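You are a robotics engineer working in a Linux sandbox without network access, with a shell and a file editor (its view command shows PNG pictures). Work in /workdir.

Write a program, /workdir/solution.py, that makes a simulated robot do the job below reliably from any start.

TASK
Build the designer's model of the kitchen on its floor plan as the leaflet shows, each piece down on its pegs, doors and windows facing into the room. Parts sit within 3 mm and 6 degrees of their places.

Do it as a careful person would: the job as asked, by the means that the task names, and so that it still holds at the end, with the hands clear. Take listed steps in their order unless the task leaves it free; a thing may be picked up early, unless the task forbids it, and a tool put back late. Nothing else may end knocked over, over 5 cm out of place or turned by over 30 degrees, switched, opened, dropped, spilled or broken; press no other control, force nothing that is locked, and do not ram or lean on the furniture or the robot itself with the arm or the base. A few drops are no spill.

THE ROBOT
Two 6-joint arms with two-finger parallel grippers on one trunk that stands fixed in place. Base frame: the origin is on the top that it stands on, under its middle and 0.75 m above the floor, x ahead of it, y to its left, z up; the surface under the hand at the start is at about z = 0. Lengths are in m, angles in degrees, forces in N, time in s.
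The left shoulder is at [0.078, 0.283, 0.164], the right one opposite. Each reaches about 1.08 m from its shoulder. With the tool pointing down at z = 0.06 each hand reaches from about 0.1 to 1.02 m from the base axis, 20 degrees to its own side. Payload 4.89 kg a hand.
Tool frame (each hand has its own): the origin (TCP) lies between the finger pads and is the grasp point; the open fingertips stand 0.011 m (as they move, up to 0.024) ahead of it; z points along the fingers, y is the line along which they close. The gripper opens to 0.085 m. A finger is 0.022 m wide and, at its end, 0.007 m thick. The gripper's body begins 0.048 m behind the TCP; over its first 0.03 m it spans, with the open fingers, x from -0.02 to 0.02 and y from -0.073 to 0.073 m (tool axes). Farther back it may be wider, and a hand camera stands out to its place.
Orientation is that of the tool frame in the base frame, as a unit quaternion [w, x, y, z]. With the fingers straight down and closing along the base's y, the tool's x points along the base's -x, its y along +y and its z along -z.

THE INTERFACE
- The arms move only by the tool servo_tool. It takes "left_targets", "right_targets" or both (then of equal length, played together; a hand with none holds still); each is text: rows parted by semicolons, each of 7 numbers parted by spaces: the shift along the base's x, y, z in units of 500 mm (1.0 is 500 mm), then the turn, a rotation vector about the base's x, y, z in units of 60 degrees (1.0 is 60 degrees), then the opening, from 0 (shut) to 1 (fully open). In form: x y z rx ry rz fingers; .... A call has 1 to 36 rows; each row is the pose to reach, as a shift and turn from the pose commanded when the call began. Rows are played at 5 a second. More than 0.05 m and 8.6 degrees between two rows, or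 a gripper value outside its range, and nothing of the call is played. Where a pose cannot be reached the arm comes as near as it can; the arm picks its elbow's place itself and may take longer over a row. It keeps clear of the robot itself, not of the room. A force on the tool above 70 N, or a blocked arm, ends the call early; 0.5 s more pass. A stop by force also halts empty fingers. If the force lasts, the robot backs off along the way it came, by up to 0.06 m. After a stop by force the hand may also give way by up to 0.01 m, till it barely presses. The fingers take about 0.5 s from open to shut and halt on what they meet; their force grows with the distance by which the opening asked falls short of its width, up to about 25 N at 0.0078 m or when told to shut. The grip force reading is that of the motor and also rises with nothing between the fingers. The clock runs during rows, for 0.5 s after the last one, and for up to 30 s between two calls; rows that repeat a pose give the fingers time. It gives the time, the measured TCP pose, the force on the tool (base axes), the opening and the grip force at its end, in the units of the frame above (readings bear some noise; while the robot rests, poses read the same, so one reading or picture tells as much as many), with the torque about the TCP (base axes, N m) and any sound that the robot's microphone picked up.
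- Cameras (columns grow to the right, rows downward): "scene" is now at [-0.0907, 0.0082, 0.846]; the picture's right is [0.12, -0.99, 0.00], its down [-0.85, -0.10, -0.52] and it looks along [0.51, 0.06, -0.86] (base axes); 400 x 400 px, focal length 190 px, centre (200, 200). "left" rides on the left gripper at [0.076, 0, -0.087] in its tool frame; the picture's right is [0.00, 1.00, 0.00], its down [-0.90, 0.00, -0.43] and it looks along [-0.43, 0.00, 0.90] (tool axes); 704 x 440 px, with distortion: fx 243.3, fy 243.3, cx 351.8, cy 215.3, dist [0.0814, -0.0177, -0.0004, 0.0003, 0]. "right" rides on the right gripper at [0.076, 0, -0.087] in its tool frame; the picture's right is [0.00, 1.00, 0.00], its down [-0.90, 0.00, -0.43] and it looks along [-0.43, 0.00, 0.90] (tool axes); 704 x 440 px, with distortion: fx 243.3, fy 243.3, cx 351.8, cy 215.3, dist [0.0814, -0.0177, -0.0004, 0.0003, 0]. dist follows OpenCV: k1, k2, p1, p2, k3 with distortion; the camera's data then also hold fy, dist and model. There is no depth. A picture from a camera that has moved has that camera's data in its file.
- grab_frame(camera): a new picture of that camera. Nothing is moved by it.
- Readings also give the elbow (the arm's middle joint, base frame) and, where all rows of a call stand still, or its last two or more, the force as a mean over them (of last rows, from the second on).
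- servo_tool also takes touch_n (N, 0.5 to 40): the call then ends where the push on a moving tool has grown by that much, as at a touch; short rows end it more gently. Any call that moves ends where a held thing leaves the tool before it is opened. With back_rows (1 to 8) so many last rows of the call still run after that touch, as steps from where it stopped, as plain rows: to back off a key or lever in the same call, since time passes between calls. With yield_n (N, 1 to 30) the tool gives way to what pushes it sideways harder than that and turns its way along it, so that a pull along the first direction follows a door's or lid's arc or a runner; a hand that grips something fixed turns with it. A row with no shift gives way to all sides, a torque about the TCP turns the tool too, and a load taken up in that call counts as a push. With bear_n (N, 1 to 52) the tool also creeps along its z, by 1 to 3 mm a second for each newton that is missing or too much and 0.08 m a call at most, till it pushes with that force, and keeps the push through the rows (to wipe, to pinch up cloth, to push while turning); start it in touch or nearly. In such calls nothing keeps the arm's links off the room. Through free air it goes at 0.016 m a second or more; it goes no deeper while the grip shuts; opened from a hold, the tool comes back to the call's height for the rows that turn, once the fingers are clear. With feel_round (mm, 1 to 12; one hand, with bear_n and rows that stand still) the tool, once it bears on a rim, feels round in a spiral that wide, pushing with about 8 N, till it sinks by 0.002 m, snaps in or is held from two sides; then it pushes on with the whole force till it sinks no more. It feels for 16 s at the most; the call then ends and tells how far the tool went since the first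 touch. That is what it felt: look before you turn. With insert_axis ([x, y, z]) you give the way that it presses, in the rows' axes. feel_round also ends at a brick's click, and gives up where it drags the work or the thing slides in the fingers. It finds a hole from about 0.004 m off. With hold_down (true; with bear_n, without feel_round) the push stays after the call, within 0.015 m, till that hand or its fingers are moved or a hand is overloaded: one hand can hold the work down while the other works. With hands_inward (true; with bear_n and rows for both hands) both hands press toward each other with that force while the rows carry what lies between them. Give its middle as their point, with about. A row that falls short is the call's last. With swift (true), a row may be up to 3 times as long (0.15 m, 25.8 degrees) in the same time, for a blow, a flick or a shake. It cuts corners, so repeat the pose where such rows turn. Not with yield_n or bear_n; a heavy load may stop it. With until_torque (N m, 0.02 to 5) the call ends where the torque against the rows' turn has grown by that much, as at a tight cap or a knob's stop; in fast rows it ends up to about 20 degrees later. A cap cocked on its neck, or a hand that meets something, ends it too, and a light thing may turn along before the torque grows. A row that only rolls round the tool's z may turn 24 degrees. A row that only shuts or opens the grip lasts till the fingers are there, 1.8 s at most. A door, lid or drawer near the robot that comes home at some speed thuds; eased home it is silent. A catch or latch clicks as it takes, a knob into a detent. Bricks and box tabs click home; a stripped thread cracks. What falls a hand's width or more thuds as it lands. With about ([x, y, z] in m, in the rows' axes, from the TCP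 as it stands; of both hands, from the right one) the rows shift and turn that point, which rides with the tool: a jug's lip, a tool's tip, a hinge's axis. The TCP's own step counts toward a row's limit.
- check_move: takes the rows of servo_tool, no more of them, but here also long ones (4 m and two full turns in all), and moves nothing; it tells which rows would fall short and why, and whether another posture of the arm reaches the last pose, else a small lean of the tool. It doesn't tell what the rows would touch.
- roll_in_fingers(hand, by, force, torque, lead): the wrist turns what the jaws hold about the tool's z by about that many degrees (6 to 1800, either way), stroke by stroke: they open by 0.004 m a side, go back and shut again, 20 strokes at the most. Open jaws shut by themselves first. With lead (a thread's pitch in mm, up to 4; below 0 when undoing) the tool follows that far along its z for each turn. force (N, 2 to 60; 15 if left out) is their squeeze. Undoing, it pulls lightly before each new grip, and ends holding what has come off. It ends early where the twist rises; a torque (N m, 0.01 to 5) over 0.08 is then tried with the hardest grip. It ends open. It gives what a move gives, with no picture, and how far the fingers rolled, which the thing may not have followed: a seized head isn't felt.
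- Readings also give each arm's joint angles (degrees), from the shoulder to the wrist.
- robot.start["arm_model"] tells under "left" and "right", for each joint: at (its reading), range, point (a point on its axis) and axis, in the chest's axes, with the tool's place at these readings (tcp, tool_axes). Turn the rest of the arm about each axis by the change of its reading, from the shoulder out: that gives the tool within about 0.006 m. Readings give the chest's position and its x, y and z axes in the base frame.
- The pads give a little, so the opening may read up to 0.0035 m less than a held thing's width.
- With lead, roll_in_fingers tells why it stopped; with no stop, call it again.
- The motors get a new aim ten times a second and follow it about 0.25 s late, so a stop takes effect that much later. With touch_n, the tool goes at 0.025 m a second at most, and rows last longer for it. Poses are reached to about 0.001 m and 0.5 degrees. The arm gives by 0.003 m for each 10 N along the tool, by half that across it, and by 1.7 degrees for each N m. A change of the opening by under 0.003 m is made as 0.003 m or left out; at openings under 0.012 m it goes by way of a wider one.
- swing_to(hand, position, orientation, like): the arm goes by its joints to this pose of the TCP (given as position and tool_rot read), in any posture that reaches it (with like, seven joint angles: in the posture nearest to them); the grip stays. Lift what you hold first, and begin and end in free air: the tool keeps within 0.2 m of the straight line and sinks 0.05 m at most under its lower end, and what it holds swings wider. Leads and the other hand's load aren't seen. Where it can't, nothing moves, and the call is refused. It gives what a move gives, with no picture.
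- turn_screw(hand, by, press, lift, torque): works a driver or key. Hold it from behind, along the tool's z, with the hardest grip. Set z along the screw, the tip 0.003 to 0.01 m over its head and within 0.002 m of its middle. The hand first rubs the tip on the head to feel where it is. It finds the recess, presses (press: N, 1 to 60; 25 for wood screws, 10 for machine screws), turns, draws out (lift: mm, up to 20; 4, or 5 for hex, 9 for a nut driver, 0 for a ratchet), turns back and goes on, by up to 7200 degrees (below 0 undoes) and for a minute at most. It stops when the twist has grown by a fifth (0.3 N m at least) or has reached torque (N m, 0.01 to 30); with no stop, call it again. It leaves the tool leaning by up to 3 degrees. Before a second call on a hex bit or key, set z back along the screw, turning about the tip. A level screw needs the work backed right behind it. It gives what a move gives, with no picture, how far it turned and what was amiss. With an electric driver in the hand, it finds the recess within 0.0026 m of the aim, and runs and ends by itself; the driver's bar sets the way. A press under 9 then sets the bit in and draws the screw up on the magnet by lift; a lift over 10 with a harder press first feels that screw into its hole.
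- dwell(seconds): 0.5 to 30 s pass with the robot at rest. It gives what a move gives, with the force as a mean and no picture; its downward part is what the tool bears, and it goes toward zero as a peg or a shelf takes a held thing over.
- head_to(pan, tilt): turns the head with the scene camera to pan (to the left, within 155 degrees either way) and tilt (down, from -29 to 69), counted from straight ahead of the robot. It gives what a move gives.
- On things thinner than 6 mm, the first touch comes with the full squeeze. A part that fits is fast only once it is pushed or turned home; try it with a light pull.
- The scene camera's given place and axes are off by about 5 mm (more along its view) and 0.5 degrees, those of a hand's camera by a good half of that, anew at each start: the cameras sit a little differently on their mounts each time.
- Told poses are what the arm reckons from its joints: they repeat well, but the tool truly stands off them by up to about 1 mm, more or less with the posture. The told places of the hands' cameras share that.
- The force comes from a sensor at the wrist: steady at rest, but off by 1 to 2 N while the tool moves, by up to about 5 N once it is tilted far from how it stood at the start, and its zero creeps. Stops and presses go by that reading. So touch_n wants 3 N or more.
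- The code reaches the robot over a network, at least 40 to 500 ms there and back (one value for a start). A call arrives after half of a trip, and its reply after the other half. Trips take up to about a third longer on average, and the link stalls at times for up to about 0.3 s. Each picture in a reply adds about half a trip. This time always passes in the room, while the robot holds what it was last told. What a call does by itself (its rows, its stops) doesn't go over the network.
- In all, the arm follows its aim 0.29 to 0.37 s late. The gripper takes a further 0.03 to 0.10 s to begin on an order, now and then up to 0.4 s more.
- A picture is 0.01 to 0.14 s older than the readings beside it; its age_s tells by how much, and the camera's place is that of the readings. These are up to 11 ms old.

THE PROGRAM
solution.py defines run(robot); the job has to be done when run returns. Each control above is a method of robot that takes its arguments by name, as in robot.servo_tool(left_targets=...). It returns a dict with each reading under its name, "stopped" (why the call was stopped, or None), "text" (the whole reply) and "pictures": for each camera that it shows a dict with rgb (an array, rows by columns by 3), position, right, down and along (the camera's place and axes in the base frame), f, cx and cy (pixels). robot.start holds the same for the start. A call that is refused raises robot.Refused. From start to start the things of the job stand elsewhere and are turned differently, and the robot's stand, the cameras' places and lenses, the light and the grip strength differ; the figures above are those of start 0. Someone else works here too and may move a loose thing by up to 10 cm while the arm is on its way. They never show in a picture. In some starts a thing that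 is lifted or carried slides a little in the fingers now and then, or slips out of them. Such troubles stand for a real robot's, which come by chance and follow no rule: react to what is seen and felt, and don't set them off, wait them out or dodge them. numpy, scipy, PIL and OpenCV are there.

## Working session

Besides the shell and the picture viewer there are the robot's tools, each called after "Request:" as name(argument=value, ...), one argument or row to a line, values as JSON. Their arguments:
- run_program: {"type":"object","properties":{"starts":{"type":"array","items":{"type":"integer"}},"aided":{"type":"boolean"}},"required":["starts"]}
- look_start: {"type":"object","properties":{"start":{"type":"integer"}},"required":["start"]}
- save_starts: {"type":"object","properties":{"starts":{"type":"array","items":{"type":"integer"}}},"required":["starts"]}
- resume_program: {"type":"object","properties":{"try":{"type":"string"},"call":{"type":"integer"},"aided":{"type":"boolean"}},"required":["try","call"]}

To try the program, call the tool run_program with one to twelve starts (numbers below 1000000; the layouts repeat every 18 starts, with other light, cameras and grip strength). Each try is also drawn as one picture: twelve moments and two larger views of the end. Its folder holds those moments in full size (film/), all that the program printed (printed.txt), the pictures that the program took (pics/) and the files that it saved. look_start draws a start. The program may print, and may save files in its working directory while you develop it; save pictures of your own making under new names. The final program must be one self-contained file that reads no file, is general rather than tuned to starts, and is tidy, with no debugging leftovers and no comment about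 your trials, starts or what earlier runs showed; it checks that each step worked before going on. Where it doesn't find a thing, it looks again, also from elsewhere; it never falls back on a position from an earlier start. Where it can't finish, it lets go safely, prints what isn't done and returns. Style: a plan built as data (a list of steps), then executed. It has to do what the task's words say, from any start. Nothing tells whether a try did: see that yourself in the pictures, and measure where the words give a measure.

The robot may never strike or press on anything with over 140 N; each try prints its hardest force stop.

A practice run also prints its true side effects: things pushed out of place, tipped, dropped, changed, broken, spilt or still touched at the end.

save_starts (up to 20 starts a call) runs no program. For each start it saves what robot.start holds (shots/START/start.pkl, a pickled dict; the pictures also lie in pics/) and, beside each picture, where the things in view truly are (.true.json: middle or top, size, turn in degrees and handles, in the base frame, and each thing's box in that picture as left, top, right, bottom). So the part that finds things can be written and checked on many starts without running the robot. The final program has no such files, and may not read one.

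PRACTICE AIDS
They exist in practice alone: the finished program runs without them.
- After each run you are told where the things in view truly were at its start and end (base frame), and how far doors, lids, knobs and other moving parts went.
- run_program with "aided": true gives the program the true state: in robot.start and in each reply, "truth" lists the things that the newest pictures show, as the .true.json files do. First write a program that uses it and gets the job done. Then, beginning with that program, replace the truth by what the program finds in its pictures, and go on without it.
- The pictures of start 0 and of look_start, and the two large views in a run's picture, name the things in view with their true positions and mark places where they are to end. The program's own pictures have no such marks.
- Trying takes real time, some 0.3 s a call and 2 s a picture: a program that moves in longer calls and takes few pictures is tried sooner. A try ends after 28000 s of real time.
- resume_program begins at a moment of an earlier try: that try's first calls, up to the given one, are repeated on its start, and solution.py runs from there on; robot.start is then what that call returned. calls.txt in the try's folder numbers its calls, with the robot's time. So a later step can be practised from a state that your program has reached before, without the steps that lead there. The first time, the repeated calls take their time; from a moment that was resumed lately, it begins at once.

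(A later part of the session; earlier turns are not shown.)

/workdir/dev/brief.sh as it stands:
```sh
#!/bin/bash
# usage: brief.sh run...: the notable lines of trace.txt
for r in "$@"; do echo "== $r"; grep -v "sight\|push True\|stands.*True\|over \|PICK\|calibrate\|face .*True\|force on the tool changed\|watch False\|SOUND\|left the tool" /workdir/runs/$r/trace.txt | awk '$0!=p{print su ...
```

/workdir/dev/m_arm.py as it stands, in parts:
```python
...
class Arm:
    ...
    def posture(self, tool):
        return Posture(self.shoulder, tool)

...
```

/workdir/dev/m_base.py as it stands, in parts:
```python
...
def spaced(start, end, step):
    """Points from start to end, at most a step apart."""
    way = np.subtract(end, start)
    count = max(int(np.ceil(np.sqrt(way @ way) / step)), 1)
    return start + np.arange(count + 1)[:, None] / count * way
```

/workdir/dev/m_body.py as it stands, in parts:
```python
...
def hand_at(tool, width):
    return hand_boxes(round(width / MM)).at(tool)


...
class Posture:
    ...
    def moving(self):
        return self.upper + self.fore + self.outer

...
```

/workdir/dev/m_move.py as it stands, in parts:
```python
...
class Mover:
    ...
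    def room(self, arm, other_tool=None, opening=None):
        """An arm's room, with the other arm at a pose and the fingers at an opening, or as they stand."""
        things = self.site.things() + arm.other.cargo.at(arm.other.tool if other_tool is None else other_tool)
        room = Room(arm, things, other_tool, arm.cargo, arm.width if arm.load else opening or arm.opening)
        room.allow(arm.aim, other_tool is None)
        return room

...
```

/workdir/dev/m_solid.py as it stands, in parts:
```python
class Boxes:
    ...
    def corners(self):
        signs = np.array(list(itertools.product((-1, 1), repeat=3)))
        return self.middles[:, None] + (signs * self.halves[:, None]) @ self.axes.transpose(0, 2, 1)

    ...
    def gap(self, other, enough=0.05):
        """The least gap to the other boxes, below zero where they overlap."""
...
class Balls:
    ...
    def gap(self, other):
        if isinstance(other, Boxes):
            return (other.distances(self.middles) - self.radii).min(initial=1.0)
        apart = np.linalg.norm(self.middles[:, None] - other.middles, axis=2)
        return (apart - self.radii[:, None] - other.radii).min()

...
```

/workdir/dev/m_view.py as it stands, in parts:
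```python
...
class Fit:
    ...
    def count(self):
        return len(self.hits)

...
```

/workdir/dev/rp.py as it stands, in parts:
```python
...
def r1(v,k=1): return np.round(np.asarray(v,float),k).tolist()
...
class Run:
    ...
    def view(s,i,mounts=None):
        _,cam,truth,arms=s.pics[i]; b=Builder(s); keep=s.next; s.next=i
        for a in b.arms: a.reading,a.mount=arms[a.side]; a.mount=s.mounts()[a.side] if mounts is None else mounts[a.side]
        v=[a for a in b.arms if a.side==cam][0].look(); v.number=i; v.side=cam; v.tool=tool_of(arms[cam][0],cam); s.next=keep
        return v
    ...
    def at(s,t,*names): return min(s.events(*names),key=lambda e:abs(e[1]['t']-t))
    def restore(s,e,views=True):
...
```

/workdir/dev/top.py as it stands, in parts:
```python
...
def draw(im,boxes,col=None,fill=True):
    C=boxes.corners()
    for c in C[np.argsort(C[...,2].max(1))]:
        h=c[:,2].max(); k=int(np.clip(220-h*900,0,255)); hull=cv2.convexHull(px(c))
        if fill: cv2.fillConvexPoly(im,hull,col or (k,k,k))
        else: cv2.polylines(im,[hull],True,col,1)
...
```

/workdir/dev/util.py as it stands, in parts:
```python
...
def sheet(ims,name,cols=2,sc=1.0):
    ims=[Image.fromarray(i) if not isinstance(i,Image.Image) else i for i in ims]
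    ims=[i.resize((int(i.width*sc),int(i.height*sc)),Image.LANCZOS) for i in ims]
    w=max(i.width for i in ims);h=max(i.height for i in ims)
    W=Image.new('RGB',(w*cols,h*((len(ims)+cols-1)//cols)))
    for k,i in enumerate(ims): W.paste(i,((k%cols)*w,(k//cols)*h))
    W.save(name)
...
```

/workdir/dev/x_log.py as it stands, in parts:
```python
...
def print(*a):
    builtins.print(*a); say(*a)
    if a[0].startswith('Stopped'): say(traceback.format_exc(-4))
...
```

Request:
run_program(
  starts=[20,23,26,27],
  aided=true,
)

```text
start 20: the program ran to its end; ended at 4508 s after 1516 calls; force stops 0; side effects: none; picture: runs/034_start20/film.png
truly, at the start (base frame, m): model floor middle [0.35, 0.058, 0.013], turned -94.0 degrees; model drawer chest middle [0.625, -0.249, 0.028], turned -155.0 degrees; model beadboard niche middle [0.263, -0.283, 0.017], turned -50.0 degrees; model china cupboard middle [0.389, -0.202, 0.024], turned 70.0 degrees; model pantry middle [0.253, 0.151, 0.034], turned -173.0 degrees; model pantry middle [0.555, -0.447, 0.066], turned 98.0 degrees; model crown molding middle [0.272, -0.189, 0.006], turned -2.0 degrees; model fridge middle [0.601, 0.327, 0.052], turned -62.0 degrees; model fridge cupboard middle [0.513, 0.328, 0.016], turned 71.0 degrees; model island base middle [0.367, 0.336, 0.025], turned 93.0 degrees; model island top middle [0.196, 0.349, 0.005], turned -4.0 degrees; model sink unit middle [0.629, 0.447, 0.024], turned -180.0 degrees; model sink counter middle [0.448, 0.41, 0.012], turned 83.0 degrees; model microwave middle [0.403, -0.304, 0.009], turned -51.0 degrees; model hutch wall middle [0.319, 0.53, 0.078], turned -2.0 degrees; model arch middle [0.318, 0.48, 0.078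], turned -2.0 degrees
truly, at the end (base frame, m): model floor middle [0.35, 0.058, 0.013], turned -94.0 degrees; model drawer chest middle [0.438, -0.038, 0.048], turned -94.0 degrees; model beadboard niche middle [0.445, -0.038, 0.087], turned -94.0 degrees; model china cupboard middle [0.444, -0.038, 0.121], turned -95.0 degrees; model pantry middle [0.502, 0.01, 0.069], turned -95.0 degrees; model pantry middle [0.497, -0.099, 0.066], turned -94.0 degrees; model crown molding middle [0.557, -0.05, 0.101], turned 88.0 degrees; model fridge middle [0.441, 0.057, 0.072], turned -94.0 degrees; model fridge cupboard middle [0.44, 0.057, 0.134], turned -95.0 degrees; model island base middle [0.297, 0.094, 0.045], turned -94.0 degrees; model island top middle [0.297, 0.094, 0.068], turned -94.0 degrees; model sink unit middle [0.309, 0.202, 0.044], turned -94.0 degrees; model sink counter middle [0.309, 0.201, 0.073], turned -94.0 degrees; model microwave middle [0.357, 0.2, 0.08], turned -94.0 degrees; model hutch wall middle [0.625, 0.425, 0.07], turned -150.0 degrees; model arch middle [0.319, 0.48, 0.078], turned -2.0 degrees
Trouble: the drawer chest has left the fingers.
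Trouble: the island base isn't where it was.
Trouble: the pantry has left the fingers.
Trouble: the hutch wall has tipped in the fingers.
Trouble: the hutch wall has tipped in the fingers.
The crown molding isn't down on its pegs.
The pantry isn't down on its pegs.
Stopped: too long.
Not in place: pantry, crown molding, hutch wall, arch, patio door wall, window wall.

start 23: the program ran to its end; ended at 2604 s after 1079 calls; force stops 0; side effects: none; picture: runs/034_start23/film.png
truly, at the start (base frame, m): model floor middle [0.36, -0.049, 0.013], turned -85.0 degrees; model drawer chest middle [0.17, -0.291, 0.028], turned -136.0 degrees; model beadboard niche middle [0.347, -0.347, 0.017], turned 104.0 degrees; model china cupboard middle [0.407, -0.332, 0.024], turned -87.0 degrees; model pantry middle [0.61, -0.353, 0.066], turned -110.0 degrees; model crown molding middle [0.232, -0.414, 0.006], turned 2.0 degrees; model fridge middle [0.555, 0.314, 0.052], turned -69.0 degrees; model fridge cupboard middle [0.54, 0.226, 0.016], turned 150.0 degrees; model island base middle [0.333, 0.241, 0.025], turned -180.0 degrees; model island top middle [0.253, 0.234, 0.005], turned 8.0 degrees; model sink unit middle [0.472, 0.235, 0.024], turned 178.0 degrees; model sink counter middle [0.412, 0.223, 0.012], turned 179.0 degrees; model microwave middle [0.278, -0.271, 0.009], turned -90.0 degrees; model pedal bin middle [0.657, -0.349, 0.012], turned 96.0 degrees; model hutch wall middle [0.334, 0.398, 0.078], turned 5.0 degrees; model arch middle [0.338, 0.349, 0.078], turned 5.0 degrees
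truly, at the end (base frame, m): model floor middle [0.36, -0.049, 0.013], turned -85.0 degrees; model drawer chest middle [0.462, -0.13, 0.048], turned -86.0 degrees; model beadboard niche middle [0.47, -0.13, 0.087], turned -86.0 degrees; model china cupboard middle [0.468, -0.13, 0.121], turned -86.0 degrees; model pantry middle [0.458, -0.076, 0.086], turned -85.0 degrees; model pantry middle [0.467, -0.184, 0.086], turned -85.0 degrees; model crown molding middle [0.463, -0.13, 0.151], turned -85.0 degrees; model fridge middle [0.45, -0.035, 0.072], turned -85.0 degrees; model fridge cupboard middle [0.45, -0.035, 0.134], turned -85.0 degrees; model island base middle [0.302, -0.02, 0.045], turned -85.0 degrees; model island top middle [0.303, -0.02, 0.068], turned -85.0 degrees; model sink unit middle [0.298, 0.087, 0.044], turned -85.0 degrees; model sink counter middle [0.298, 0.087, 0.073], turned -85.0 degrees; model microwave middle [0.346, 0.093, 0.08], turned -85.0 degrees; model pedal bin middle [0.411, 0.096, 0.032], turned 160.0 degrees; model hutch wall middle [0.484, -0.098, 0.09], turned 95.0 degrees
Trouble: the sink unit doesn't go on its pegs.
The kitchen is built.

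start 26: the program ran to its end; ended at 2137 s after 712 calls; force stops 5, the hardest at 108 N; side effects: km leaflet is still touched; picture: runs/034_start26/film.png
truly, at the start (base frame, m): model floor middle [0.358, 0.049, 0.013], turned -90.0 degrees; model drawer chest middle [0.345, -0.193, 0.028], turned -69.0 degrees; model beadboard niche middle [0.361, -0.323, 0.017], turned 1.0 degrees; model china cupboard middle [0.41, -0.21, 0.024], turned -95.0 degrees; model pantry middle [0.634, -0.202, 0.066], turned -104.0 degrees; model pantry middle [0.499, -0.367, 0.066], turned -159.0 degrees; model crown molding middle [0.135, -0.2, 0.006], turned 120.0 degrees; model fridge middle [0.532, 0.329, 0.052], turned -8.0 degrees; model fridge cupboard middle [0.534, 0.459, 0.016], turned -168.0 degrees; model island base middle [0.32, 0.33, 0.025], turned -178.0 degrees; model sink unit middle [0.461, 0.334, 0.024], turned -178.0 degrees; model sink counter middle [0.394, 0.324, 0.012], turned 174.0 degrees; model microwave middle [0.561, -0.401, 0.009], turned 24.0 degrees; model pedal bin middle [0.428, -0.329, 0.012], turned 112.0 degrees; model hutch wall middle [0.319, 0.539, 0.078], turned -5.0 degrees; model arch middle [0.315, 0.489, 0.078], turned -5.0 degrees
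truly, at the end (base frame, m): model floor middle [0.202, 0.185, 0.013], turned -77.0 degrees; model drawer chest middle [0.315, 0.12, 0.048], turned -77.0 degrees; model beadboard niche middle [0.361, -0.323, 0.017], turned 1.0 degrees; model china cupboard middle [0.267, -0.156, 0.011], turned -91.0 degrees; model pantry middle [0.645, -0.289, 0.014], turned 90.0 degrees; model pantry middle [0.499, -0.368, 0.066], turned -160.0 degrees; model crown molding middle [0.135, -0.2, 0.006], turned 120.0 degrees; model fridge middle [0.21, 0.212, 0.045], turned -68.0 degrees; model island base middle [0.237, 0.439, 0.025], turned -172.0 degrees; model microwave middle [0.561, -0.401, 0.009], turned 24.0 degrees; model pedal bin middle [0.428, -0.329, 0.012], turned 112.0 degrees; model hutch wall middle [0.323, 0.57, 0.078], turned -11.0 degrees; model arch middle [0.313, 0.52, 0.078], turned -11.0 degrees; model patio door wall middle [0.334, -0.401, 0.071], turned -89.0 degrees; model window wall middle [0.335, -0.451, 0.063], turned -89.0 degrees; model knee wall middle [0.302, -0.163, 0.026], turned -91.0 degrees
Trouble: the fridge has left the fingers.
Trouble: the left arm was stopped in row 10 (left hand): the force on the tool passed its limit at 73 N (the readings are from after the stop); the commanded pose is now the measured one.
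Trouble: the left arm fell short.
Trouble: the left arm was stopped in row 4 (left hand): the force on the tool passed its limit at 70 N (the readings are from after the stop); the commanded pose is now the measured one.
Trouble: the left arm was stopped in row 4 (left hand): the force on the tool passed its limit at 107 N (the readings are from after the stop); the commanded pose is now the measured one.
Trouble: the left arm was stopped in row 4 (left hand): the force on the tool passed its limit at 108 N (the readings are from after the stop); the commanded pose is now the measured one.
Trouble: the pantry isn't where it was.
Trouble: the balustrade isn't where it was.
Trouble: the knee wall isn't where it was.
Trouble: the china cupboard isn't where it was.
Trouble: the knee wall isn't where it was.
Trouble: the left arm fell short.
Trouble: the left arm was stopped in row 2 (left hand): the force on the tool passed its limit at 75 N (the readings are from after the stop); the commanded pose is now the measured one.
Trouble: the fridge cupboard isn't where it was.
Stopped: the troubles can't be mended.
Not in place: fridge, beadboard niche, fridge cupboard, pantry, china cupboard, pantry, crown molding, knee wall, island base, sink unit, balustrade, island top, sink counter, pedal bin, microwave, hutch wall, arch, patio door wall, window wall.

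start 27: the program ran to its end; ended at 3749 s after 1647 calls; force stops 0; side effects: none; picture: runs/034_start27/film.png
truly, at the start (base frame, m): model floor middle [0.337, 0.04, 0.013], turned -90.0 degrees; model drawer chest middle [0.126, -0.259, 0.028], turned -2.0 degrees; model beadboard niche middle [0.333, -0.187, 0.017], turned 37.0 degrees; model china cupboard middle [0.136, -0.163, 0.024], turned -1.0 degrees; model pantry middle [0.465, -0.184, 0.066], turned -122.0 degrees; model pantry middle [0.444, -0.295, 0.066], turned -132.0 degrees; model crown molding middle [0.23, -0.27, 0.006], turned -99.0 degrees; model fridge middle [0.542, 0.356, 0.052], turned 69.0 degrees; model fridge cupboard middle [0.668, 0.332, 0.016], turned -63.0 degrees; model island base middle [0.327, 0.353, 0.025], turned 171.0 degrees; model island top middle [0.229, 0.345, 0.005], turned -13.0 degrees; model sink unit middle [0.474, 0.325, 0.024], turned -174.0 degrees; model sink counter middle [0.412, 0.307, 0.012], turned 175.0 degrees; model microwave middle [0.297, -0.254, 0.009], turned 156.0 degrees; model hutch wall middle [0.399, 0.537, 0.078], turned 4.0 degrees; model arch middle [0.402, 0.487, 0.078], turned 4.0 degrees
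truly, at the end (base frame, m): model floor middle [0.337, 0.04, 0.013], turned -90.0 degrees; model drawer chest middle [0.432, -0.049, 0.048], turned -90.0 degrees; model beadboard niche middle [0.44, -0.049, 0.087], turned -90.0 degrees; model china cupboard middle [0.438, -0.049, 0.121], turned -90.0 degrees; model pantry middle [0.432, 0.005, 0.086], turned -90.0 degrees; model pantry middle [0.433, -0.104, 0.086], turned -90.0 degrees; model crown molding middle [0.433, -0.05, 0.151], turned -90.0 degrees; model fridge middle [0.428, 0.046, 0.072], turned -90.0 degrees; model fridge cupboard middle [0.428, 0.046, 0.134], turned -90.0 degrees; model island base middle [0.282, 0.073, 0.045], turned -90.0 degrees; model island top middle [0.282, 0.073, 0.068], turned 90.0 degrees; model sink unit middle [0.286, 0.181, 0.044], turned -90.0 degrees; model sink counter middle [0.286, 0.181, 0.073], turned -90.0 degrees; model microwave middle [0.334, 0.182, 0.08], turned -90.0 degrees; model pedal bin middle [0.399, 0.18, 0.032], turned 136.0 degrees; model hutch wall middle [0.518, -0.015, 0.064], turned 91.0 degrees
Trouble: the hutch wall has tipped in the fingers.
Trouble: the arch isn't where it was.
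Trouble: the arch doesn't go on its pegs.
Trouble: the arch doesn't go on its pegs.
Trouble: the arch doesn't go on its pegs.
Trouble: the arch doesn't go on its pegs.
Trouble: the arch doesn't go on its pegs.
Trouble: the arch doesn't go on its pegs.
Trouble: the arch doesn't go on its pegs.
Trouble: the arch doesn't go on its pegs.
Trouble: the arch doesn't go on its pegs.
Trouble: the arch doesn't go on its pegs.
Trouble: the arch doesn't go on its pegs.
Trouble: the arch doesn't go on its pegs.
Trouble: the arch doesn't go on its pegs.
Stopped: the troubles can't be mended.
Not in place: arch, patio door wall, window wall.
```

```bash
cd /workdir; N=45 dev/brief.sh 034_start26; N=40 dev/brief.sh 034_start20
```

```text
== 034_start26
  134 survey [0.358,0.049] -90.4 missing [] []
  261 Trouble: the fridge has left the fingers.
  272 detect [0.23,0.67,-0.16,0.28] missing ['fridge'] [('china', 87, '[0.41,-0.21,0.023]', '[0.0,0.0,1.0]'), ('sink ', 83, '[0.394,0.324,0.
  304 examine fridge False 0.55 -> 0.58 [0.41,-0.04,0.05] true-est [58.8,110.3,27.1] -127
  332 detect [0.23,0.67,-0.16,0.28] missing ['fridge'] [('china', 87, '[0.41,-0.21,0.023]', '[0.0,0.0,1.0]'), ('sink ', 83, '[0.394,0.324,0.
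  332 detect [-0.2,0.8,-0.66,0.66] missing ['fridge'] [('china', 87, '[0.41,-0.21,0.023]', '[0.0,0.0,1.0]'), ('sink ', 83, '[0.394,0.324,0.0
  384 detect [-0.25,0.19,-0.53,-0.09] missing ['fridge'] [('china', 87, '[0.41,-0.21,0.023]', '[0.0,0.0,1.0]'), ('sink ', 83, '[0.394,0.324,
  414 detect [-0.25,0.19,-0.53,-0.09] missing ['fridge'] [('china', 87, '[0.41,-0.21,0.023]', '[0.0,0.0,1.0]'), ('sink ', 83, '[0.394,0.324,
  441 detect [-0.25,0.19,-0.37,0.07] missing ['fridge'] [('china', 87, '[0.41,-0.21,0.023]', '[0.0,0.0,1.0]'), ('sink ', 83, '[0.394,0.324,0
  469 detect [-0.25,0.19,-0.37,0.07] missing ['fridge'] [('china', 87, '[0.41,-0.21,0.023]', '[0.0,0.0,1.0]'), ('sink ', 83, '[0.394,0.324,0
  508 detect [-0.25,0.19,-0.05,0.39] missing ['fridge'] [('china', 87, '[0.41,-0.21,0.023]', '[0.0,0.0,1.0]'), ('sink ', 83, '[0.394,0.324,0
  550 detect [-0.25,0.19,-0.05,0.39] missing ['fridge'] [('china', 87, '[0.41,-0.21,0.023]', '[0.0,0.0,1.0]'), ('sink ', 83, '[0.394,0.324,0
  623 detect [-0.25,0.19,0.31,0.75] missing ['fridge'] [('china', 87, '[0.41,-0.21,0.023]', '[0.0,0.0,1.0]'), ('sink ', 83, '[0.394,0.324,0.
  673 examine fridge False 0.66 -> 0.21 [0.03,0.74,0.02] true-est [436.6,-660.7,55.0] -85
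  726 detect [-0.25,0.19,0.31,0.75] missing ['fridge'] [('china', 87, '[0.41,-0.21,0.023]', '[0.0,0.0,1.0]'), ('sink ', 83, '[0.394,0.324,0.
  784 detect [-0.25,0.19,0.11,0.55] missing ['fridge'] [('china', 87, '[0.41,-0.21,0.023]', '[0.0,0.0,1.0]'), ('sink ', 83, '[0.394,0.324,0.
  840 detect [-0.25,0.19,0.11,0.55] missing ['fridge'] [('china', 87, '[0.41,-0.21,0.023]', '[0.0,0.0,1.0]'), ('sink ', 83, '[0.394,0.324,0.
  856 detect [-0.09,0.35,-0.33,0.11] missing ['fridge'] [('china', 87, '[0.41,-0.21,0.023]', '[0.0,0.0,1.0]'), ('sink ', 83, '[0.394,0.324,0
  884 detect [-0.09,0.35,-0.33,0.11] missing ['fridge'] [('china', 87, '[0.41,-0.21,0.023]', '[0.0,0.0,1.0]'), ('sink ', 83, '[0.394,0.324,0
  909 detect [-0.09,0.35,-0.53,-0.09] missing ['fridge'] [('china', 87, '[0.41,-0.21,0.023]', '[0.0,0.0,1.0]'), ('sink ', 83, '[0.394,0.324,
  936 detect [-0.09,0.35,-0.53,-0.09] missing ['fridge'] [('china', 87, '[0.41,-0.21,0.023]', '[0.0,0.0,1.0]'), ('sink ', 83, '[0.394,0.324,
  966 detect [-0.05,0.39,0.27,0.71] missing ['fridge'] [('china', 87, '[0.41,-0.21,0.023]', '[0.0,0.0,1.0]'), ('sink ', 83, '[0.394,0.324,0.
  991 detect [-0.05,0.39,0.27,0.71] missing ['fridge'] [('china', 87, '[0.41,-0.21,0.023]', '[0.0,0.0,1.0]'), ('sink ', 83, '[0.394,0.324,0.
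 1012 detect [-0.05,0.39,0.11,0.55] missing ['fridge'] [('china', 87, '[0.41,-0.21,0.023]', '[0.0,0.0,1.0]'), ('sink ', 83, '[0.394,0.324,0.
 1038 detect [-0.05,0.39,0.11,0.55] missing ['fridge'] [('china', 87, '[0.41,-0.21,0.023]', '[0.0,0.0,1.0]'), ('sink ', 83, '[0.394,0.324,0.
 1056 detect [-0.05,0.39,-0.69,-0.25] missing ['fridge'] [('china', 87, '[0.41,-0.21,0.023]', '[0.0,0.0,1.0]'), ('sink ', 83, '[0.394,0.324,
 1107 detect [-0.05,0.39,-0.69,-0.25] missing ['fridge'] [('china', 87, '[0.41,-0.21,0.023]', '[0.0,0.0,1.0]'), ('sink ', 83, '[0.394,0.324,
 1133 detect [0.07,0.51,-0.49,-0.05] missing ['fridge'] [('china', 91, '[0.41,-0.209,0.024]', '[0.0,0.0,1.0]'), ('sink ', 83, '[0.394,0.324,
 1158 detect [0.07,0.51,-0.49,-0.05] missing ['fridge'] [('china', 91, '[0.41,-0.209,0.024]', '[0.0,0.0,1.0]'), ('sink ', 83, '[0.394,0.324,
 1179 detect [0.15,0.59,0.19,0.63] missing ['fridge'] [('china', 91, '[0.41,-0.209,0.024]', '[0.0,0.0,1.0]'), ('sink ', 81, '[0.394,0.324,0.
 1206 detect [0.15,0.59,0.19,0.63] missing ['fridge'] [('china', 91, '[0.41,-0.209,0.024]', '[0.0,0.0,1.0]'), ('sink ', 79, '[0.394,0.324,0.
 1227 detect [0.27,0.71,-0.53,-0.09] missing ['fridge'] [('china', 91, '[0.41,-0.209,0.024]', '[0.0,0.0,1.0]'), ('sink ', 79, '[0.394,0.324,
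 1257 detect [0.27,0.71,-0.53,-0.09] missing ['fridge'] [('china', 91, '[0.41,-0.209,0.024]', '[0.0,0.0,1.0]'), ('sink ', 79, '[0.394,0.324,
 1276 detect [0.39,0.83,0.07,0.51] missing ['fridge'] [('china', 91, '[0.41,-0.209,0.024]', '[0.0,0.0,1.0]'), ('sink ', 79, '[0.394,0.324,0.
 1284 STOPPED stopped in row 10 (left hand): the force on the tool passed its limit at 73 N (the readings are from after the stop); th
 1284 Trouble: the left arm was stopped in row 10 (left hand): the force on the tool passed its limit at 73 N (the readings are from after t
 1286 Trouble: the left arm fell short.
 1291 STOPPED stopped in row 4 (left hand): the force on the tool passed its limit at 70 N (the readings are from after the stop); the
 1291 Trouble: the left arm was stopped in row 4 (left hand): the force on the tool passed its limit at 70 N (the readings are from after th
 1295 STOPPED stopped in row 4 (left hand): the force on the tool passed its limit at 107 N (the readings are from after the stop); th
 1295 Trouble: the left arm was stopped in row 4 (left hand): the force on the tool passed its limit at 107 N (the readings are from after t
 1299 STOPPED stopped in row 4 (left hand): the force on the tool passed its limit at 108 N (the readings are from after the stop); th
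 1299 Trouble: the left arm was stopped in row 4 (left hand): the force on the tool passed its limit at 108 N (the readings are from after t
 1311 detect [0.23,0.67,-0.16,0.28] missing ['fridge'] [('china', 91, '[0.41,-0.209,0.024]', '[0.0,0.0,1.0]'), ('sink ', 79, '[0.394,0.324,0
 1345 detect [0.23,0.67,-0.16,0.28] missing ['fridge'] [('china', 91, '[0.41,-0.209,0.024]', '[0.0,0.0,1.0]'), ('sink ', 79, '[0.394,0.324,0
== 034_start20
  132 survey [0.349,0.057] -94.0 missing ['pantry'] []
  132 detect [-0.2,0.8,-0.66,0.66] missing [] [('pedal', 83, '[0.158,-0.158,0.012]', '[0.0,0.0,1.0]'), ('pantr', 95, '[0.25,0.152,0.033]', '
  217   set down [0.28,0.4,0.0]
  252 examine pantry True 0.89 -> 0.93 [0.27,0.4,0.06] true-est [0.2,-0.4,0.5] 0
  290 Trouble: the drawer chest has left the fingers.
  307 detect [0.4,0.84,-0.47,-0.03] missing [] [('pantr', 92, '[0.275,0.399,0.063]', '[0.0,0.0,1.0]'), ('drawe', 88, '[0.62,-0.246,0.025]', 
  508   push False [0.2,-0.6,0.8] 0.1 [1.1,-0.1,3.3] 0.9
  622 Trouble: the island base isn't where it was.
  644 examine island base False 0.88 -> 0.28 [0.33,0.36,0.02] true-est [126.5,-54.0,0.5] 90
  659 detect [0.11,0.55,0.14,0.58] missing [] [('pantr', 85, '[0.275,0.399,0.062]', '[0.0,0.0,1.0]'), ('islan', 80, '[0.458,0.31,0.021]', '[
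  711 Trouble: the pantry has left the fingers.
  720 detect [0.18,0.62,-0.13,0.31] missing [] [('islan', 85, '[0.458,0.31,0.021]', '[0.0,0.0,1.0]'), ('pantr', 90, '[0.292,0.14,0.036]', '[
  770   set down [0.35,0.3,0.0]
  817 examine pantry True 0.95 -> 0.86 [0.35,0.3,0.06] true-est [-0.0,0.4,0.5] -0
 1283   push False [-1.1,-0.2,0.8] 0.6 [-1.7,0.6,3.8] 1.4
 1290   push False [-0.3,-0.4,2.1] 0.7 [-1.1,0.0,4.2] 1.6
 1298   push False [-0.8,0.5,1.8] 0.3 [0.4,1.1,3.8] 0.9
 1305   push False [0.1,-1.4,2.6] 1.1 [-0.5,-3.4,3.5] 2.0
 1310   push False [-1.5,0.5,3.8] 1.9
 1524   set down [0.28,0.38,0.0]
 1574 examine island top True 0.93 -> 0.94 [0.28,0.38,0.01] true-est [-0.0,-0.1,-0.0] 180
 1941   push False [0.5,0.1,4.6] 1.5
 1942 Trouble: the hutch wall has tipped in the fingers.
 1956   set down [0.6,0.43,0.0]
 2025 examine hutch wall True 0.93 -> 0.95 [0.6,0.43,0.07] true-est [0.5,-0.2,0.0] -180
 2110 Trouble: the hutch wall has tipped in the fingers.
 2119   set down [0.63,0.43,0.0]
 2181   suspects ['crown molding']
 2207   stands crown molding False 0.36/0.33/441 [-0.3,-0.1,-1.1][0.0,0.5,-0.3] looks 3 true [119.4,-11.8,-50.0] -178
 2207 The crown molding isn't down on its pegs.
 2222   stands pantry False 0.44/0.39/399 [-1.5,0.8,-0.7][0.1,0.3,-0.6] looks 3 true [63.3,-6.5,-19.5] 0
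 2222 The pantry isn't down on its pegs.
 2237 examine hutch wall True 0.95 -> 0.94 [0.62,0.42,0.07] true-est [0.0,0.2,0.0] -180
 2249 detect [0.4,0.84,0.2,0.64] missing ['pantry', 'crown molding'] [('patio', 95, '[0.37,-0.377,0.07]', '[0.0,0.0,1.0]'), ('hutch', 93, '[
 2271 examine crown molding False 0.63 -> 0.43 [0.44,0.23,0.04] true-est [121.8,-284.6,63.6] 92
 2290 detect [0.4,0.84,0.2,0.64] missing ['pantry', 'crown molding'] [('patio', 95, '[0.37,-0.377,0.07]', '[0.0,0.0,1.0]'), ('hutch', 93, '[
 2315 detect [0.22,0.66,-0.26,0.18] missing ['pantry', 'crown molding'] [('patio', 95, '[0.37,-0.377,0.07]', '[0.0,0.0,1.0]'), ('hutch', 93,
 2362 examine crown molding False 0.57 -> 0.55 [0.31,0.04,0.04] true-est [243.7,-87.4,59.8] -88
 2382 examine crown molding False 0.57 -> 0.57 [0.35,-0.03,0.04] true-est [206.3,-18.2,61.7] 86
 2402 detect [0.22,0.66,-0.26,0.18] missing ['pantry', 'crown molding'] [('patio', 95, '[0.37,-0.377,0.07]', '[0.0,0.0,1.0]'), ('hutch', 93,
```

View /workdir/runs/034_start26/film.png

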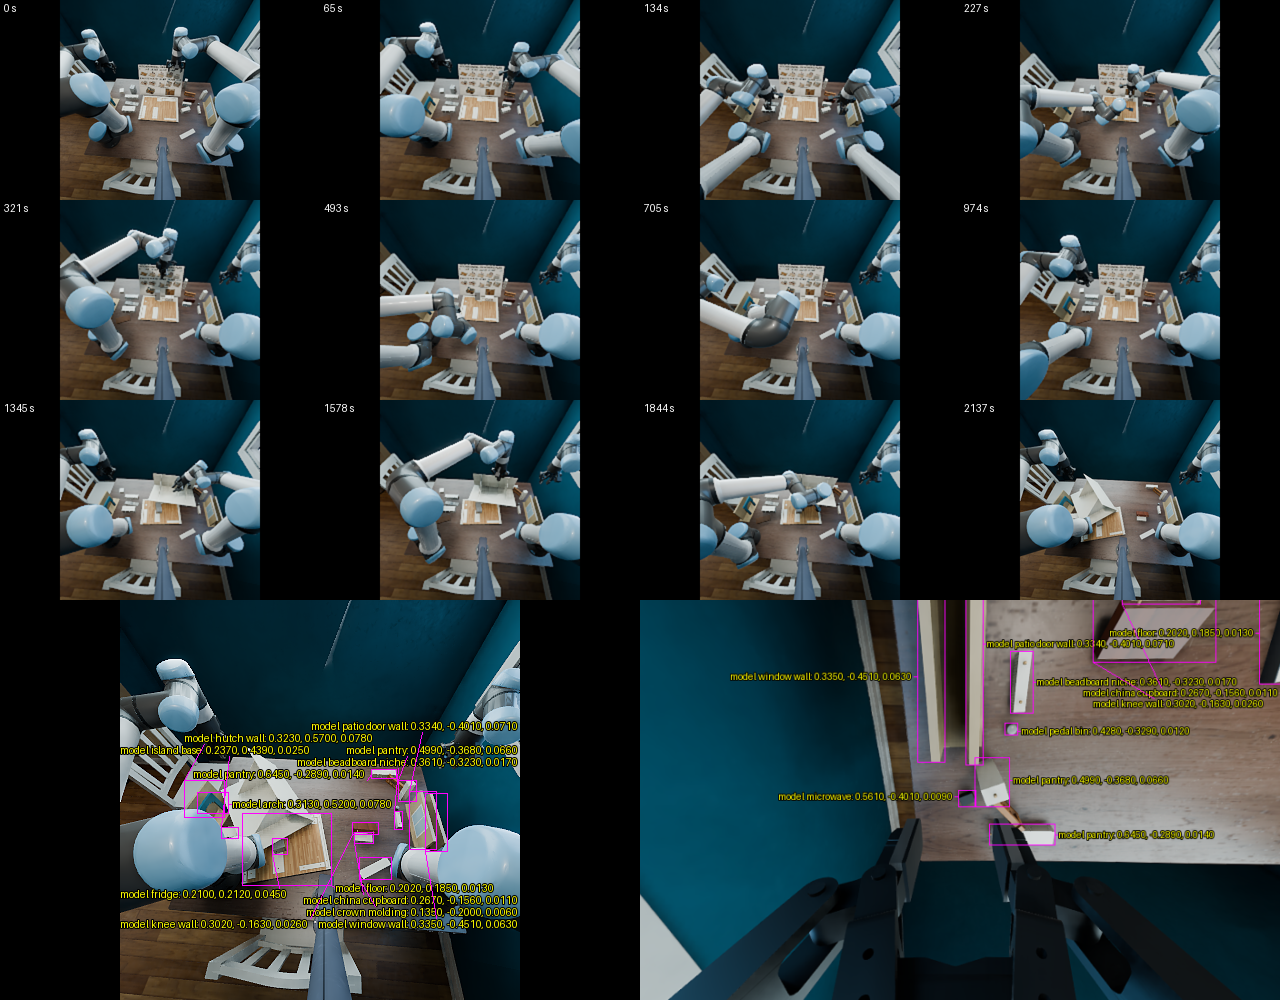

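```bash
cd /workdir; ls -l --time-style=full-iso runs/034_start*/trace.txt runs/034_start*/film.png | awk '{print $7,$9}'; tail -qn1 runs/034_start*/trace.txt; export OMP_NUM_THREADS=1 OPENBLAS_NUM_THREADS=1; cat dev/u22.py dev/u20.py dev/t75.py; grep -n "LEAFLET" dev/m_*.py | head; python dev/u22.py 034_start26 left 1255 1300
```

```text
00:00:00.000000000 runs/034_start20/film.png
15:45:36.177871159 runs/034_start20/trace.txt
00:00:00.000000000 runs/034_start23/film.png
14:54:42.130008313 runs/034_start23/trace.txt
00:00:00.000000000 runs/034_start26/film.png
14:51:57.662015699 runs/034_start26/trace.txt
00:00:00.000000000 runs/034_start27/film.png
15:12:15.205961021 runs/034_start27/trace.txt
 4508 end cpu 2769 pics 388
 2603 end cpu 522 pics 296
 2137 end cpu 1154 pics 181
 3749 end cpu 544 pics 425
from rp import *
R=Run(sys.argv[1]); side=sys.argv[2]; t0,t1=map(float,sys.argv[3:5])
for e in R.log:
    if e[0]=='pic' or not t0<e[1]['t']<t1 or e[0] not in('mend','note'): continue
    b=R.restore(e,False)
    a=b.by[side]; t=a.tool; p=a.posture(t); room=b.room(a)
    yaw,lean=a.yaw_and_lean(t)
    print(round(e[1]['t']),e[0],r1(t[:3,3],3),'yaw',r1(yaw,0),r1(lean[:2],0),'J',r1(a.reading[side+'_joint angles'],0),'slack',r1(p.slack,3),'own',r1(np.array(list(room.own_gaps(t,p)))/MM,0)[:4],'w',a.width, r1(a.force,0))
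from rp import *
R=Run(sys.argv[1]); t0,t1=map(float,sys.argv[2:4]); names=sys.argv[4:]
for i,p in enumerate(R.pics):
    t=p[3][p[1]][0].get('time'); t=max(x[0].get('time') for x in p[3].values())
    if t0<=t<=t1:
        print(i,p[1],round(t),r1(p[3][p[1]][0][p[1]+'_position'],3),[(x['name'][-14:],r1(x['centre'],3),round(x['yaw'])) for x in p[2] or [] if any(n in x['name'] for n in names)])
from rp import *
R=Run(sys.argv[1]); ims=[]
for i in map(int,sys.argv[2:]):
    v=R.view(i); im=gam(v.rgb.clip(0,255),1.0).copy()
    cv2.putText(im,str(i),(5,20),0,0.7,(255,255,0),2); ims.append(im)
sheet(ims,'/workdir/o.png',2,1.0)
dev/m_floor.py:23:LEAFLET_LEAN = pose((0, 0, 6.5 * MM), turn(60 * X))
dev/m_floor.py:24:LEAFLET_OUTLINE = Outline.of(rectangle(-210, 210, 0, 269, 0), 8 * MM, RIM)
dev/m_floor.py:25:LEAFLET_SOLID = (Boxes.spanning((-211, 211, -2, 271, -8, 1)).at(LEAFLET_LEAN)
dev/m_floor.py:72:        values, _, matches = fit_outline(LEAFLET_OUTLINE, views, lambda v, _: slid(guess, v) @ LEAFLET_LEAN,
dev/m_site.py:24:        self.floor, self.leaflet, self.views = floor, LEAFLET_SOLID.at(leaflet), views
1257 note [0.357, -0.311, 0.178] yaw -0.0 [-0.0, -37.0] J [68.0, 40.0, 0.0, 72.0, 128.0, 124.0, 63.0] slack 0.103 own [253.0, 270.0, 31.0, 42.0] w 0.0 [1.0, -0.0, 1.0]
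1269 note [0.606, 0.312, 0.169] yaw -80.0 [-10.0, -2.0] J [-7.0, 10.0, 0.0, 106.0, 117.0, 80.0, -87.0] slack 0.195 own [239.0, 259.0, 370.0, 347.0] w 0.0 [-1.0, -0.0, 2.0]
1276 note [0.776, 0.215, 0.171] yaw -102.0 [-0.0, 12.0] J [5.0, 44.0, 0.0, 52.0, 84.0, 89.0, -97.0] slack 0.082 own [253.0, 267.0, 363.0, 395.0] w 0.0 [-1.0, -1.0, 2.0]
1284 mend [0.524, 0.181, 0.315] yaw -59.0 [0.0, 0.0] J [12.0, 2.0, 0.0, 92.0, 94.0, 90.0, -46.0] slack 0.237 own [243.0, 273.0, 358.0, 316.0] w 0.0 [2.0, -1.0, 7.0]
1286 mend [0.437, 0.078, 0.319] yaw -60.0 [-9.0, -5.0] J [24.0, -5.0, 0.0, 102.0, 105.0, 84.0, -36.0] slack 0.213 own [240.0, 265.0, 349.0, 344.0] w 0.0 [-2.0, 7.0, 16.0]
1291 mend [0.466, 0.05, 0.28] yaw -20.0 [2.0, 7.0] J [28.0, 10.0, 0.0, 88.0, 90.0, 89.0, 7.0] slack 0.227 own [244.0, 273.0, 326.0, 304.0] w 0.0 [-0.0, -1.0, 4.0]
1295 mend [0.468, 0.056, 0.261] yaw 0.0 [-0.0, 6.0] J [26.0, 9.0, 0.0, 92.0, 95.0, 87.0, 26.0] slack 0.225 own [243.0, 273.0, 338.0, 306.0] w 0.0 [-0.0, 0.0, 7.0]
1299 mend [0.467, 0.06, 0.258] yaw 20.0 [-4.0, 6.0] J [25.0, 7.0, 0.0, 95.0, 98.0, 84.0, 44.0] slack 0.214 own [242.0, 272.0, 357.0, 310.0] w 0.0 [-0.0, -1.0, 1.0]
```

```bash
cd /workdir; export OMP_NUM_THREADS=1 OPENBLAS_NUM_THREADS=1; sed -n 20,30p dev/m_floor.py; sed -n 58,80p dev/m_floor.py; python dev/u20.py 034_start26 255 335 fridge | cut -c1-170; python dev/u20.py 034_start26 1255 1350 fridge | cut -c1-170; awk '$2>1270 && $2<1300' runs/034_start26/calls.txt
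```

```text
FOOTPRINTS = [step.footprint for step in PLAN if step.at[2] == PLATE_TOP]
LARGE_FOOTPRINTS = [(x0, x1, y0, y1) for x0, x1, y0, y1 in FOOTPRINTS if min(x1 - x0, y1 - y0) > 18 and max(x1 - x0, y1 - y0) > 40]
PLATE_ROUGH, PLATE_FINE = plate_outline(LARGE_FOOTPRINTS), plate_outline(FOOTPRINTS)
LEAFLET_LEAN = pose((0, 0, 6.5 * MM), turn(60 * X))
LEAFLET_OUTLINE = Outline.of(rectangle(-210, 210, 0, 269, 0), 8 * MM, RIM)
LEAFLET_SOLID = (Boxes.spanning((-211, 211, -2, 271, -8, 1)).at(LEAFLET_LEAN)
                 + Boxes.spanning((-211, 211, -2, 180, 0, 8), (-211, 211, 60, 180, 0, 100), (-211, 211, 110, 180, 100, 240)))


def spot_plate(views, yaws, rises):
    """The plate's rough pose, at one of some yaws and heights: where its rim and its large footprints show best."""
    """Calibrate from scratch; where each view by itself shows the plate gives a first guess at the camera's error."""
    rough = spot_plate(views, range(0, 360, 2), [0])
    seen = [spot_plate([view], yaw_of(rough) + np.arange(-3, 4), np.arange(-16, 17, 4) * MM) for view in views]
    slopes = np.vstack([np.column_stack([X, Y, -view.told[:3, :3]]) for view in views])
    x, y, *shift = np.linalg.lstsq(slopes, np.concatenate([frame[:3, 3] for frame in seen]), rcond=None)[0]
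    starts = (rough, np.zeros(6)), (pose((x, y, 0), seen[0][:3, :3]), np.r_[shift, 0, 0, 0])
    return max((calibrate(views, *start, (10, 8, 5, 3)) for start in starts), key=lambda found: found.share)


def find_leaflet(views, floor):
    """The pose of the leaflet's lower edge, looked for behind the plate."""
    best = -1, None
    for x, y in itertools.product((-0.04, -0.013, 0.013, 0.04), (0.15, 0.175, 0.2)):
        guess = floor @ pose((x, y, 0))
        values, _, matches = fit_outline(LEAFLET_OUTLINE, views, lambda v, _: slid(guess, v) @ LEAFLET_LEAN,
                                         [0.03, 0.03, 6], (20, 12, 8, 5, 3))
        best = max(best, (share_hit(matches), slid(guess, values)), key=lambda found: found[0])
    return best[1]
32 left 264 [0.466, 0.056, 0.17] [('model fridge', [0.466, 0.076, 0.076], -86), ('ridge cupboard', [0.534, 0.459, 0.016], -168)]
33 left 272 [0.461, 0.076, 0.169] [('model fridge', [0.466, 0.076, 0.076], -86), ('ridge cupboard', [0.534, 0.459, 0.016], -168)]
34 right 291 [0.31, -0.082, 0.162] [('model fridge', [0.466, 0.076, 0.076], -86), ('ridge cupboard', [0.534, 0.459, 0.016], -168)]
35 right 298 [0.443, 0.058, 0.174] [('model fridge', [0.466, 0.076, 0.076], -86), ('ridge cupboard', [0.534, 0.459, 0.016], -168)]
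36 right 304 [0.501, -0.101, 0.173] [('model fridge', [0.466, 0.076, 0.076], -86), ('ridge cupboard', [0.534, 0.459, 0.016], -168)]
37 left 318 [0.462, 0.036, 0.169] [('model fridge', [0.466, 0.076, 0.076], -86), ('ridge cupboard', [0.534, 0.459, 0.016], -168)]
38 right 332 [0.325, 0.101, 0.178] [('model fridge', [0.466, 0.076, 0.076], -86), ('ridge cupboard', [0.534, 0.459, 0.016], -168)]
92 left 1257 [0.357, -0.311, 0.178] [('model fridge', [0.466, 0.076, 0.076], -86), ('ridge cupboard', [0.534, 0.459, 0.016], -168)]
93 left 1269 [0.606, 0.312, 0.169] [('model fridge', [0.466, 0.076, 0.076], -86), ('ridge cupboard', [0.534, 0.459, 0.016], -168)]
94 left 1276 [0.776, 0.215, 0.171] [('model fridge', [0.466, 0.076, 0.076], -86), ('ridge cupboard', [0.534, 0.459, 0.016], -168)]
95 left 1303 [0.428, 0.048, 0.17] [('model fridge', [0.34, 0.056, 0.045], -78), ('ridge cupboard', [0.534, 0.459, 0.016], -168)]
96 left 1311 [0.454, 0.079, 0.169] [('model fridge', [0.34, 0.056, 0.045], -78), ('ridge cupboard', [0.534, 0.459, 0.016], -168)]
97 left 1328 [0.473, 0.055, 0.169] [('model fridge', [0.34, 0.056, 0.045], -78), ('ridge cupboard', [0.534, 0.459, 0.016], -168)]
98 right 1345 [0.473, -0.075, 0.177] [('model fridge', [0.34, 0.056, 0.045], -78), ('ridge cupboard', [0.534, 0.459, 0.016], -168)]
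368 1272.1 s servo_tool
369 1274.4 s servo_tool
370 1276.3 s servo_tool
371 1276.4 s grab_frame
372 1280.9 s servo_tool
373 1283.5 s servo_tool
374 1286.0 s servo_tool
375 1289.0 s servo_tool
376 1290.1 s servo_tool
377 1291.4 s servo_tool
378 1293.6 s servo_tool
379 1295.1 s servo_tool
380 1298.0 s servo_tool
381 1299.2 s servo_tool
```

```bash
cd /workdir; export OMP_NUM_THREADS=1 OPENBLAS_NUM_THREADS=1; python dev/t75.py 034_start26 32 35 93 94 96 98
```

```text
(no output)
```

View /workdir/o.png

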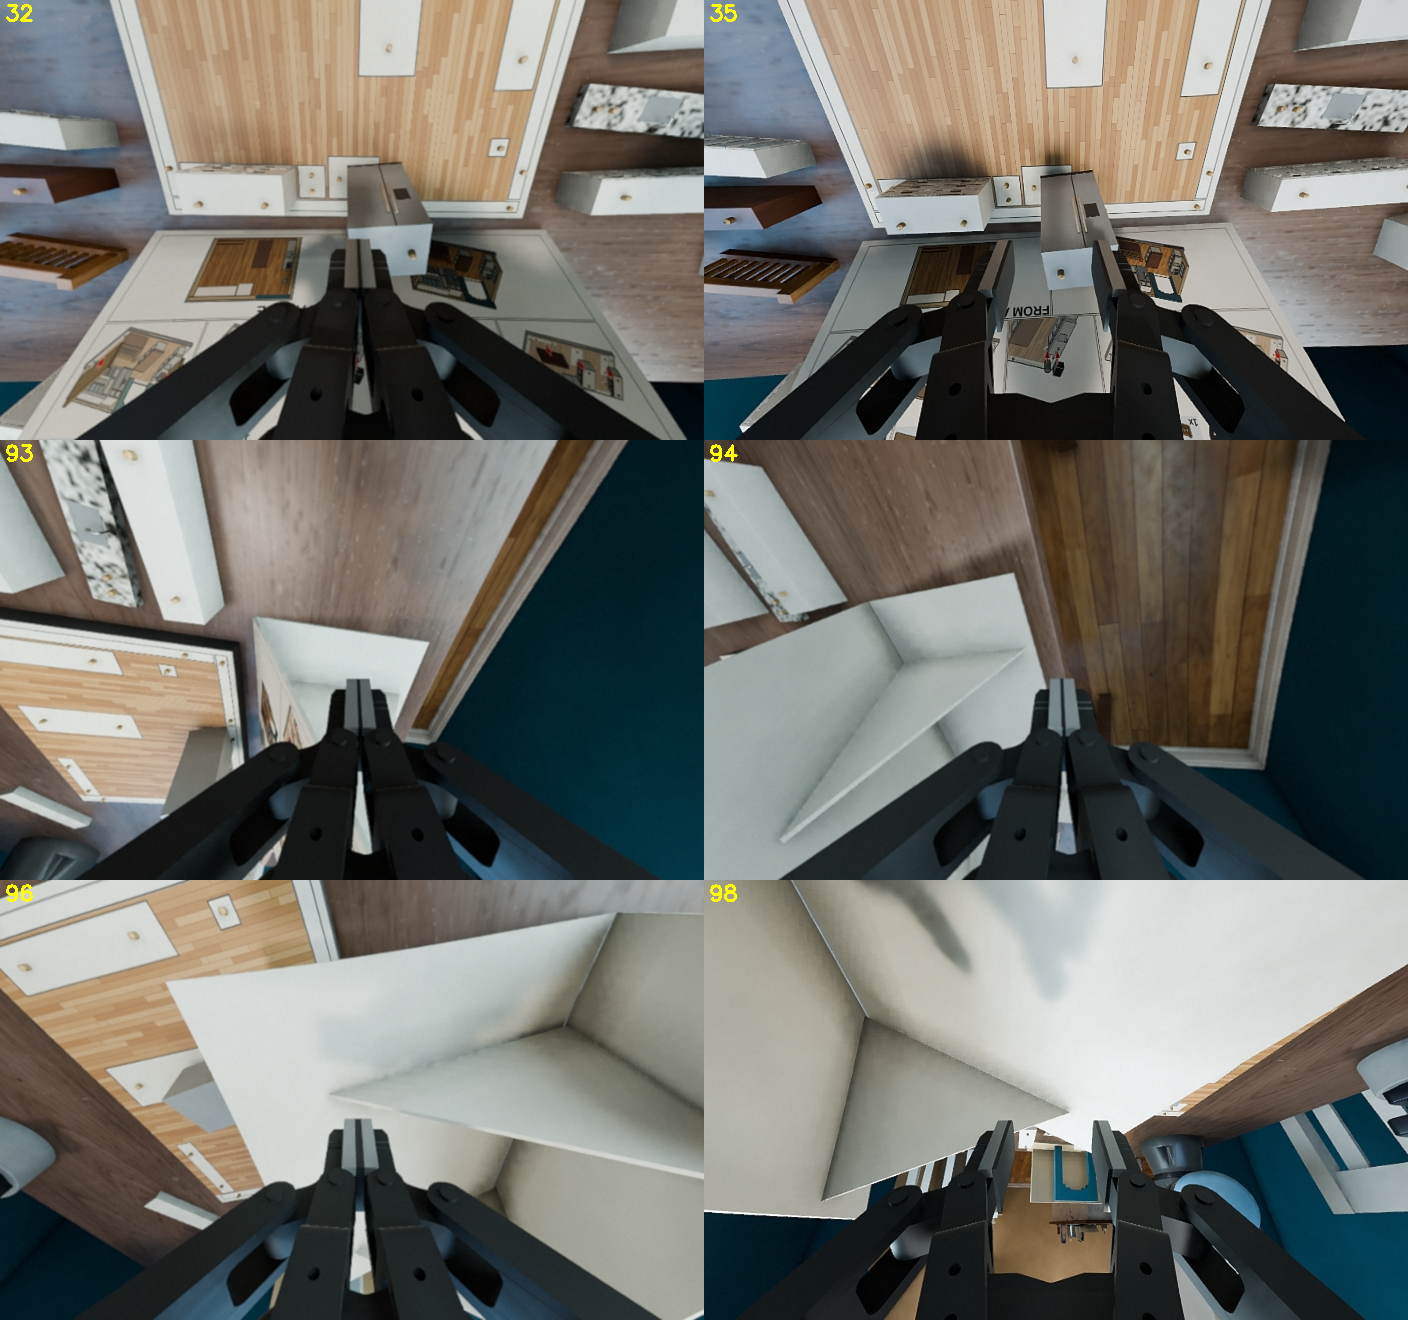

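```bash
cd /workdir; export OMP_NUM_THREADS=1 OPENBLAS_NUM_THREADS=1; cat > dev/v3.py <<'E'
from rp import *
R=Run('034_start26'); b=R.restore(R.at(1276,'note'),False)
L=b.site.leaflet; print(r1(L.corners()[0],3))
def wire(bx):
    P=[]
    for c in bx.corners():
        for i,j in itertools.combinations(range(8),2):
            if bin(i^j).count('1')==1: P.append(spaced(c[i],c[j],0.003))
    return np.vstack(P)
ims=[draw(R.view(i),wire(L[[0,1]]),sc=1) for i in (93,94,3,13,38,34)]
sheet(ims,'o.png',2,1.0)
a=b.by['left']; room=b.room(a)
e=R.restore(R.at(1284,'mend'),False).by['left'].tool
print(r1(e[:3,3],3),room.hand.at(e).gap(L), hand_at(a.tool,0).gap(L), a.posture(a.tool).moving.gap(L))
E
python dev/v3.py
```

```text
[[0.514, 0.264, 0.001], [0.506, 0.264, 0.005], [0.65, 0.265, 0.237], [0.643, 0.265, 0.242], [0.517, -0.158, 0.001], [0.509, -0.158, 0.005], [0.653, -0.157, 0.237], [0.646, -0.157, 0.242]]
[0.524, 0.181, 0.315] 0.05 0.0328799801976202 0.11059018669587603
```

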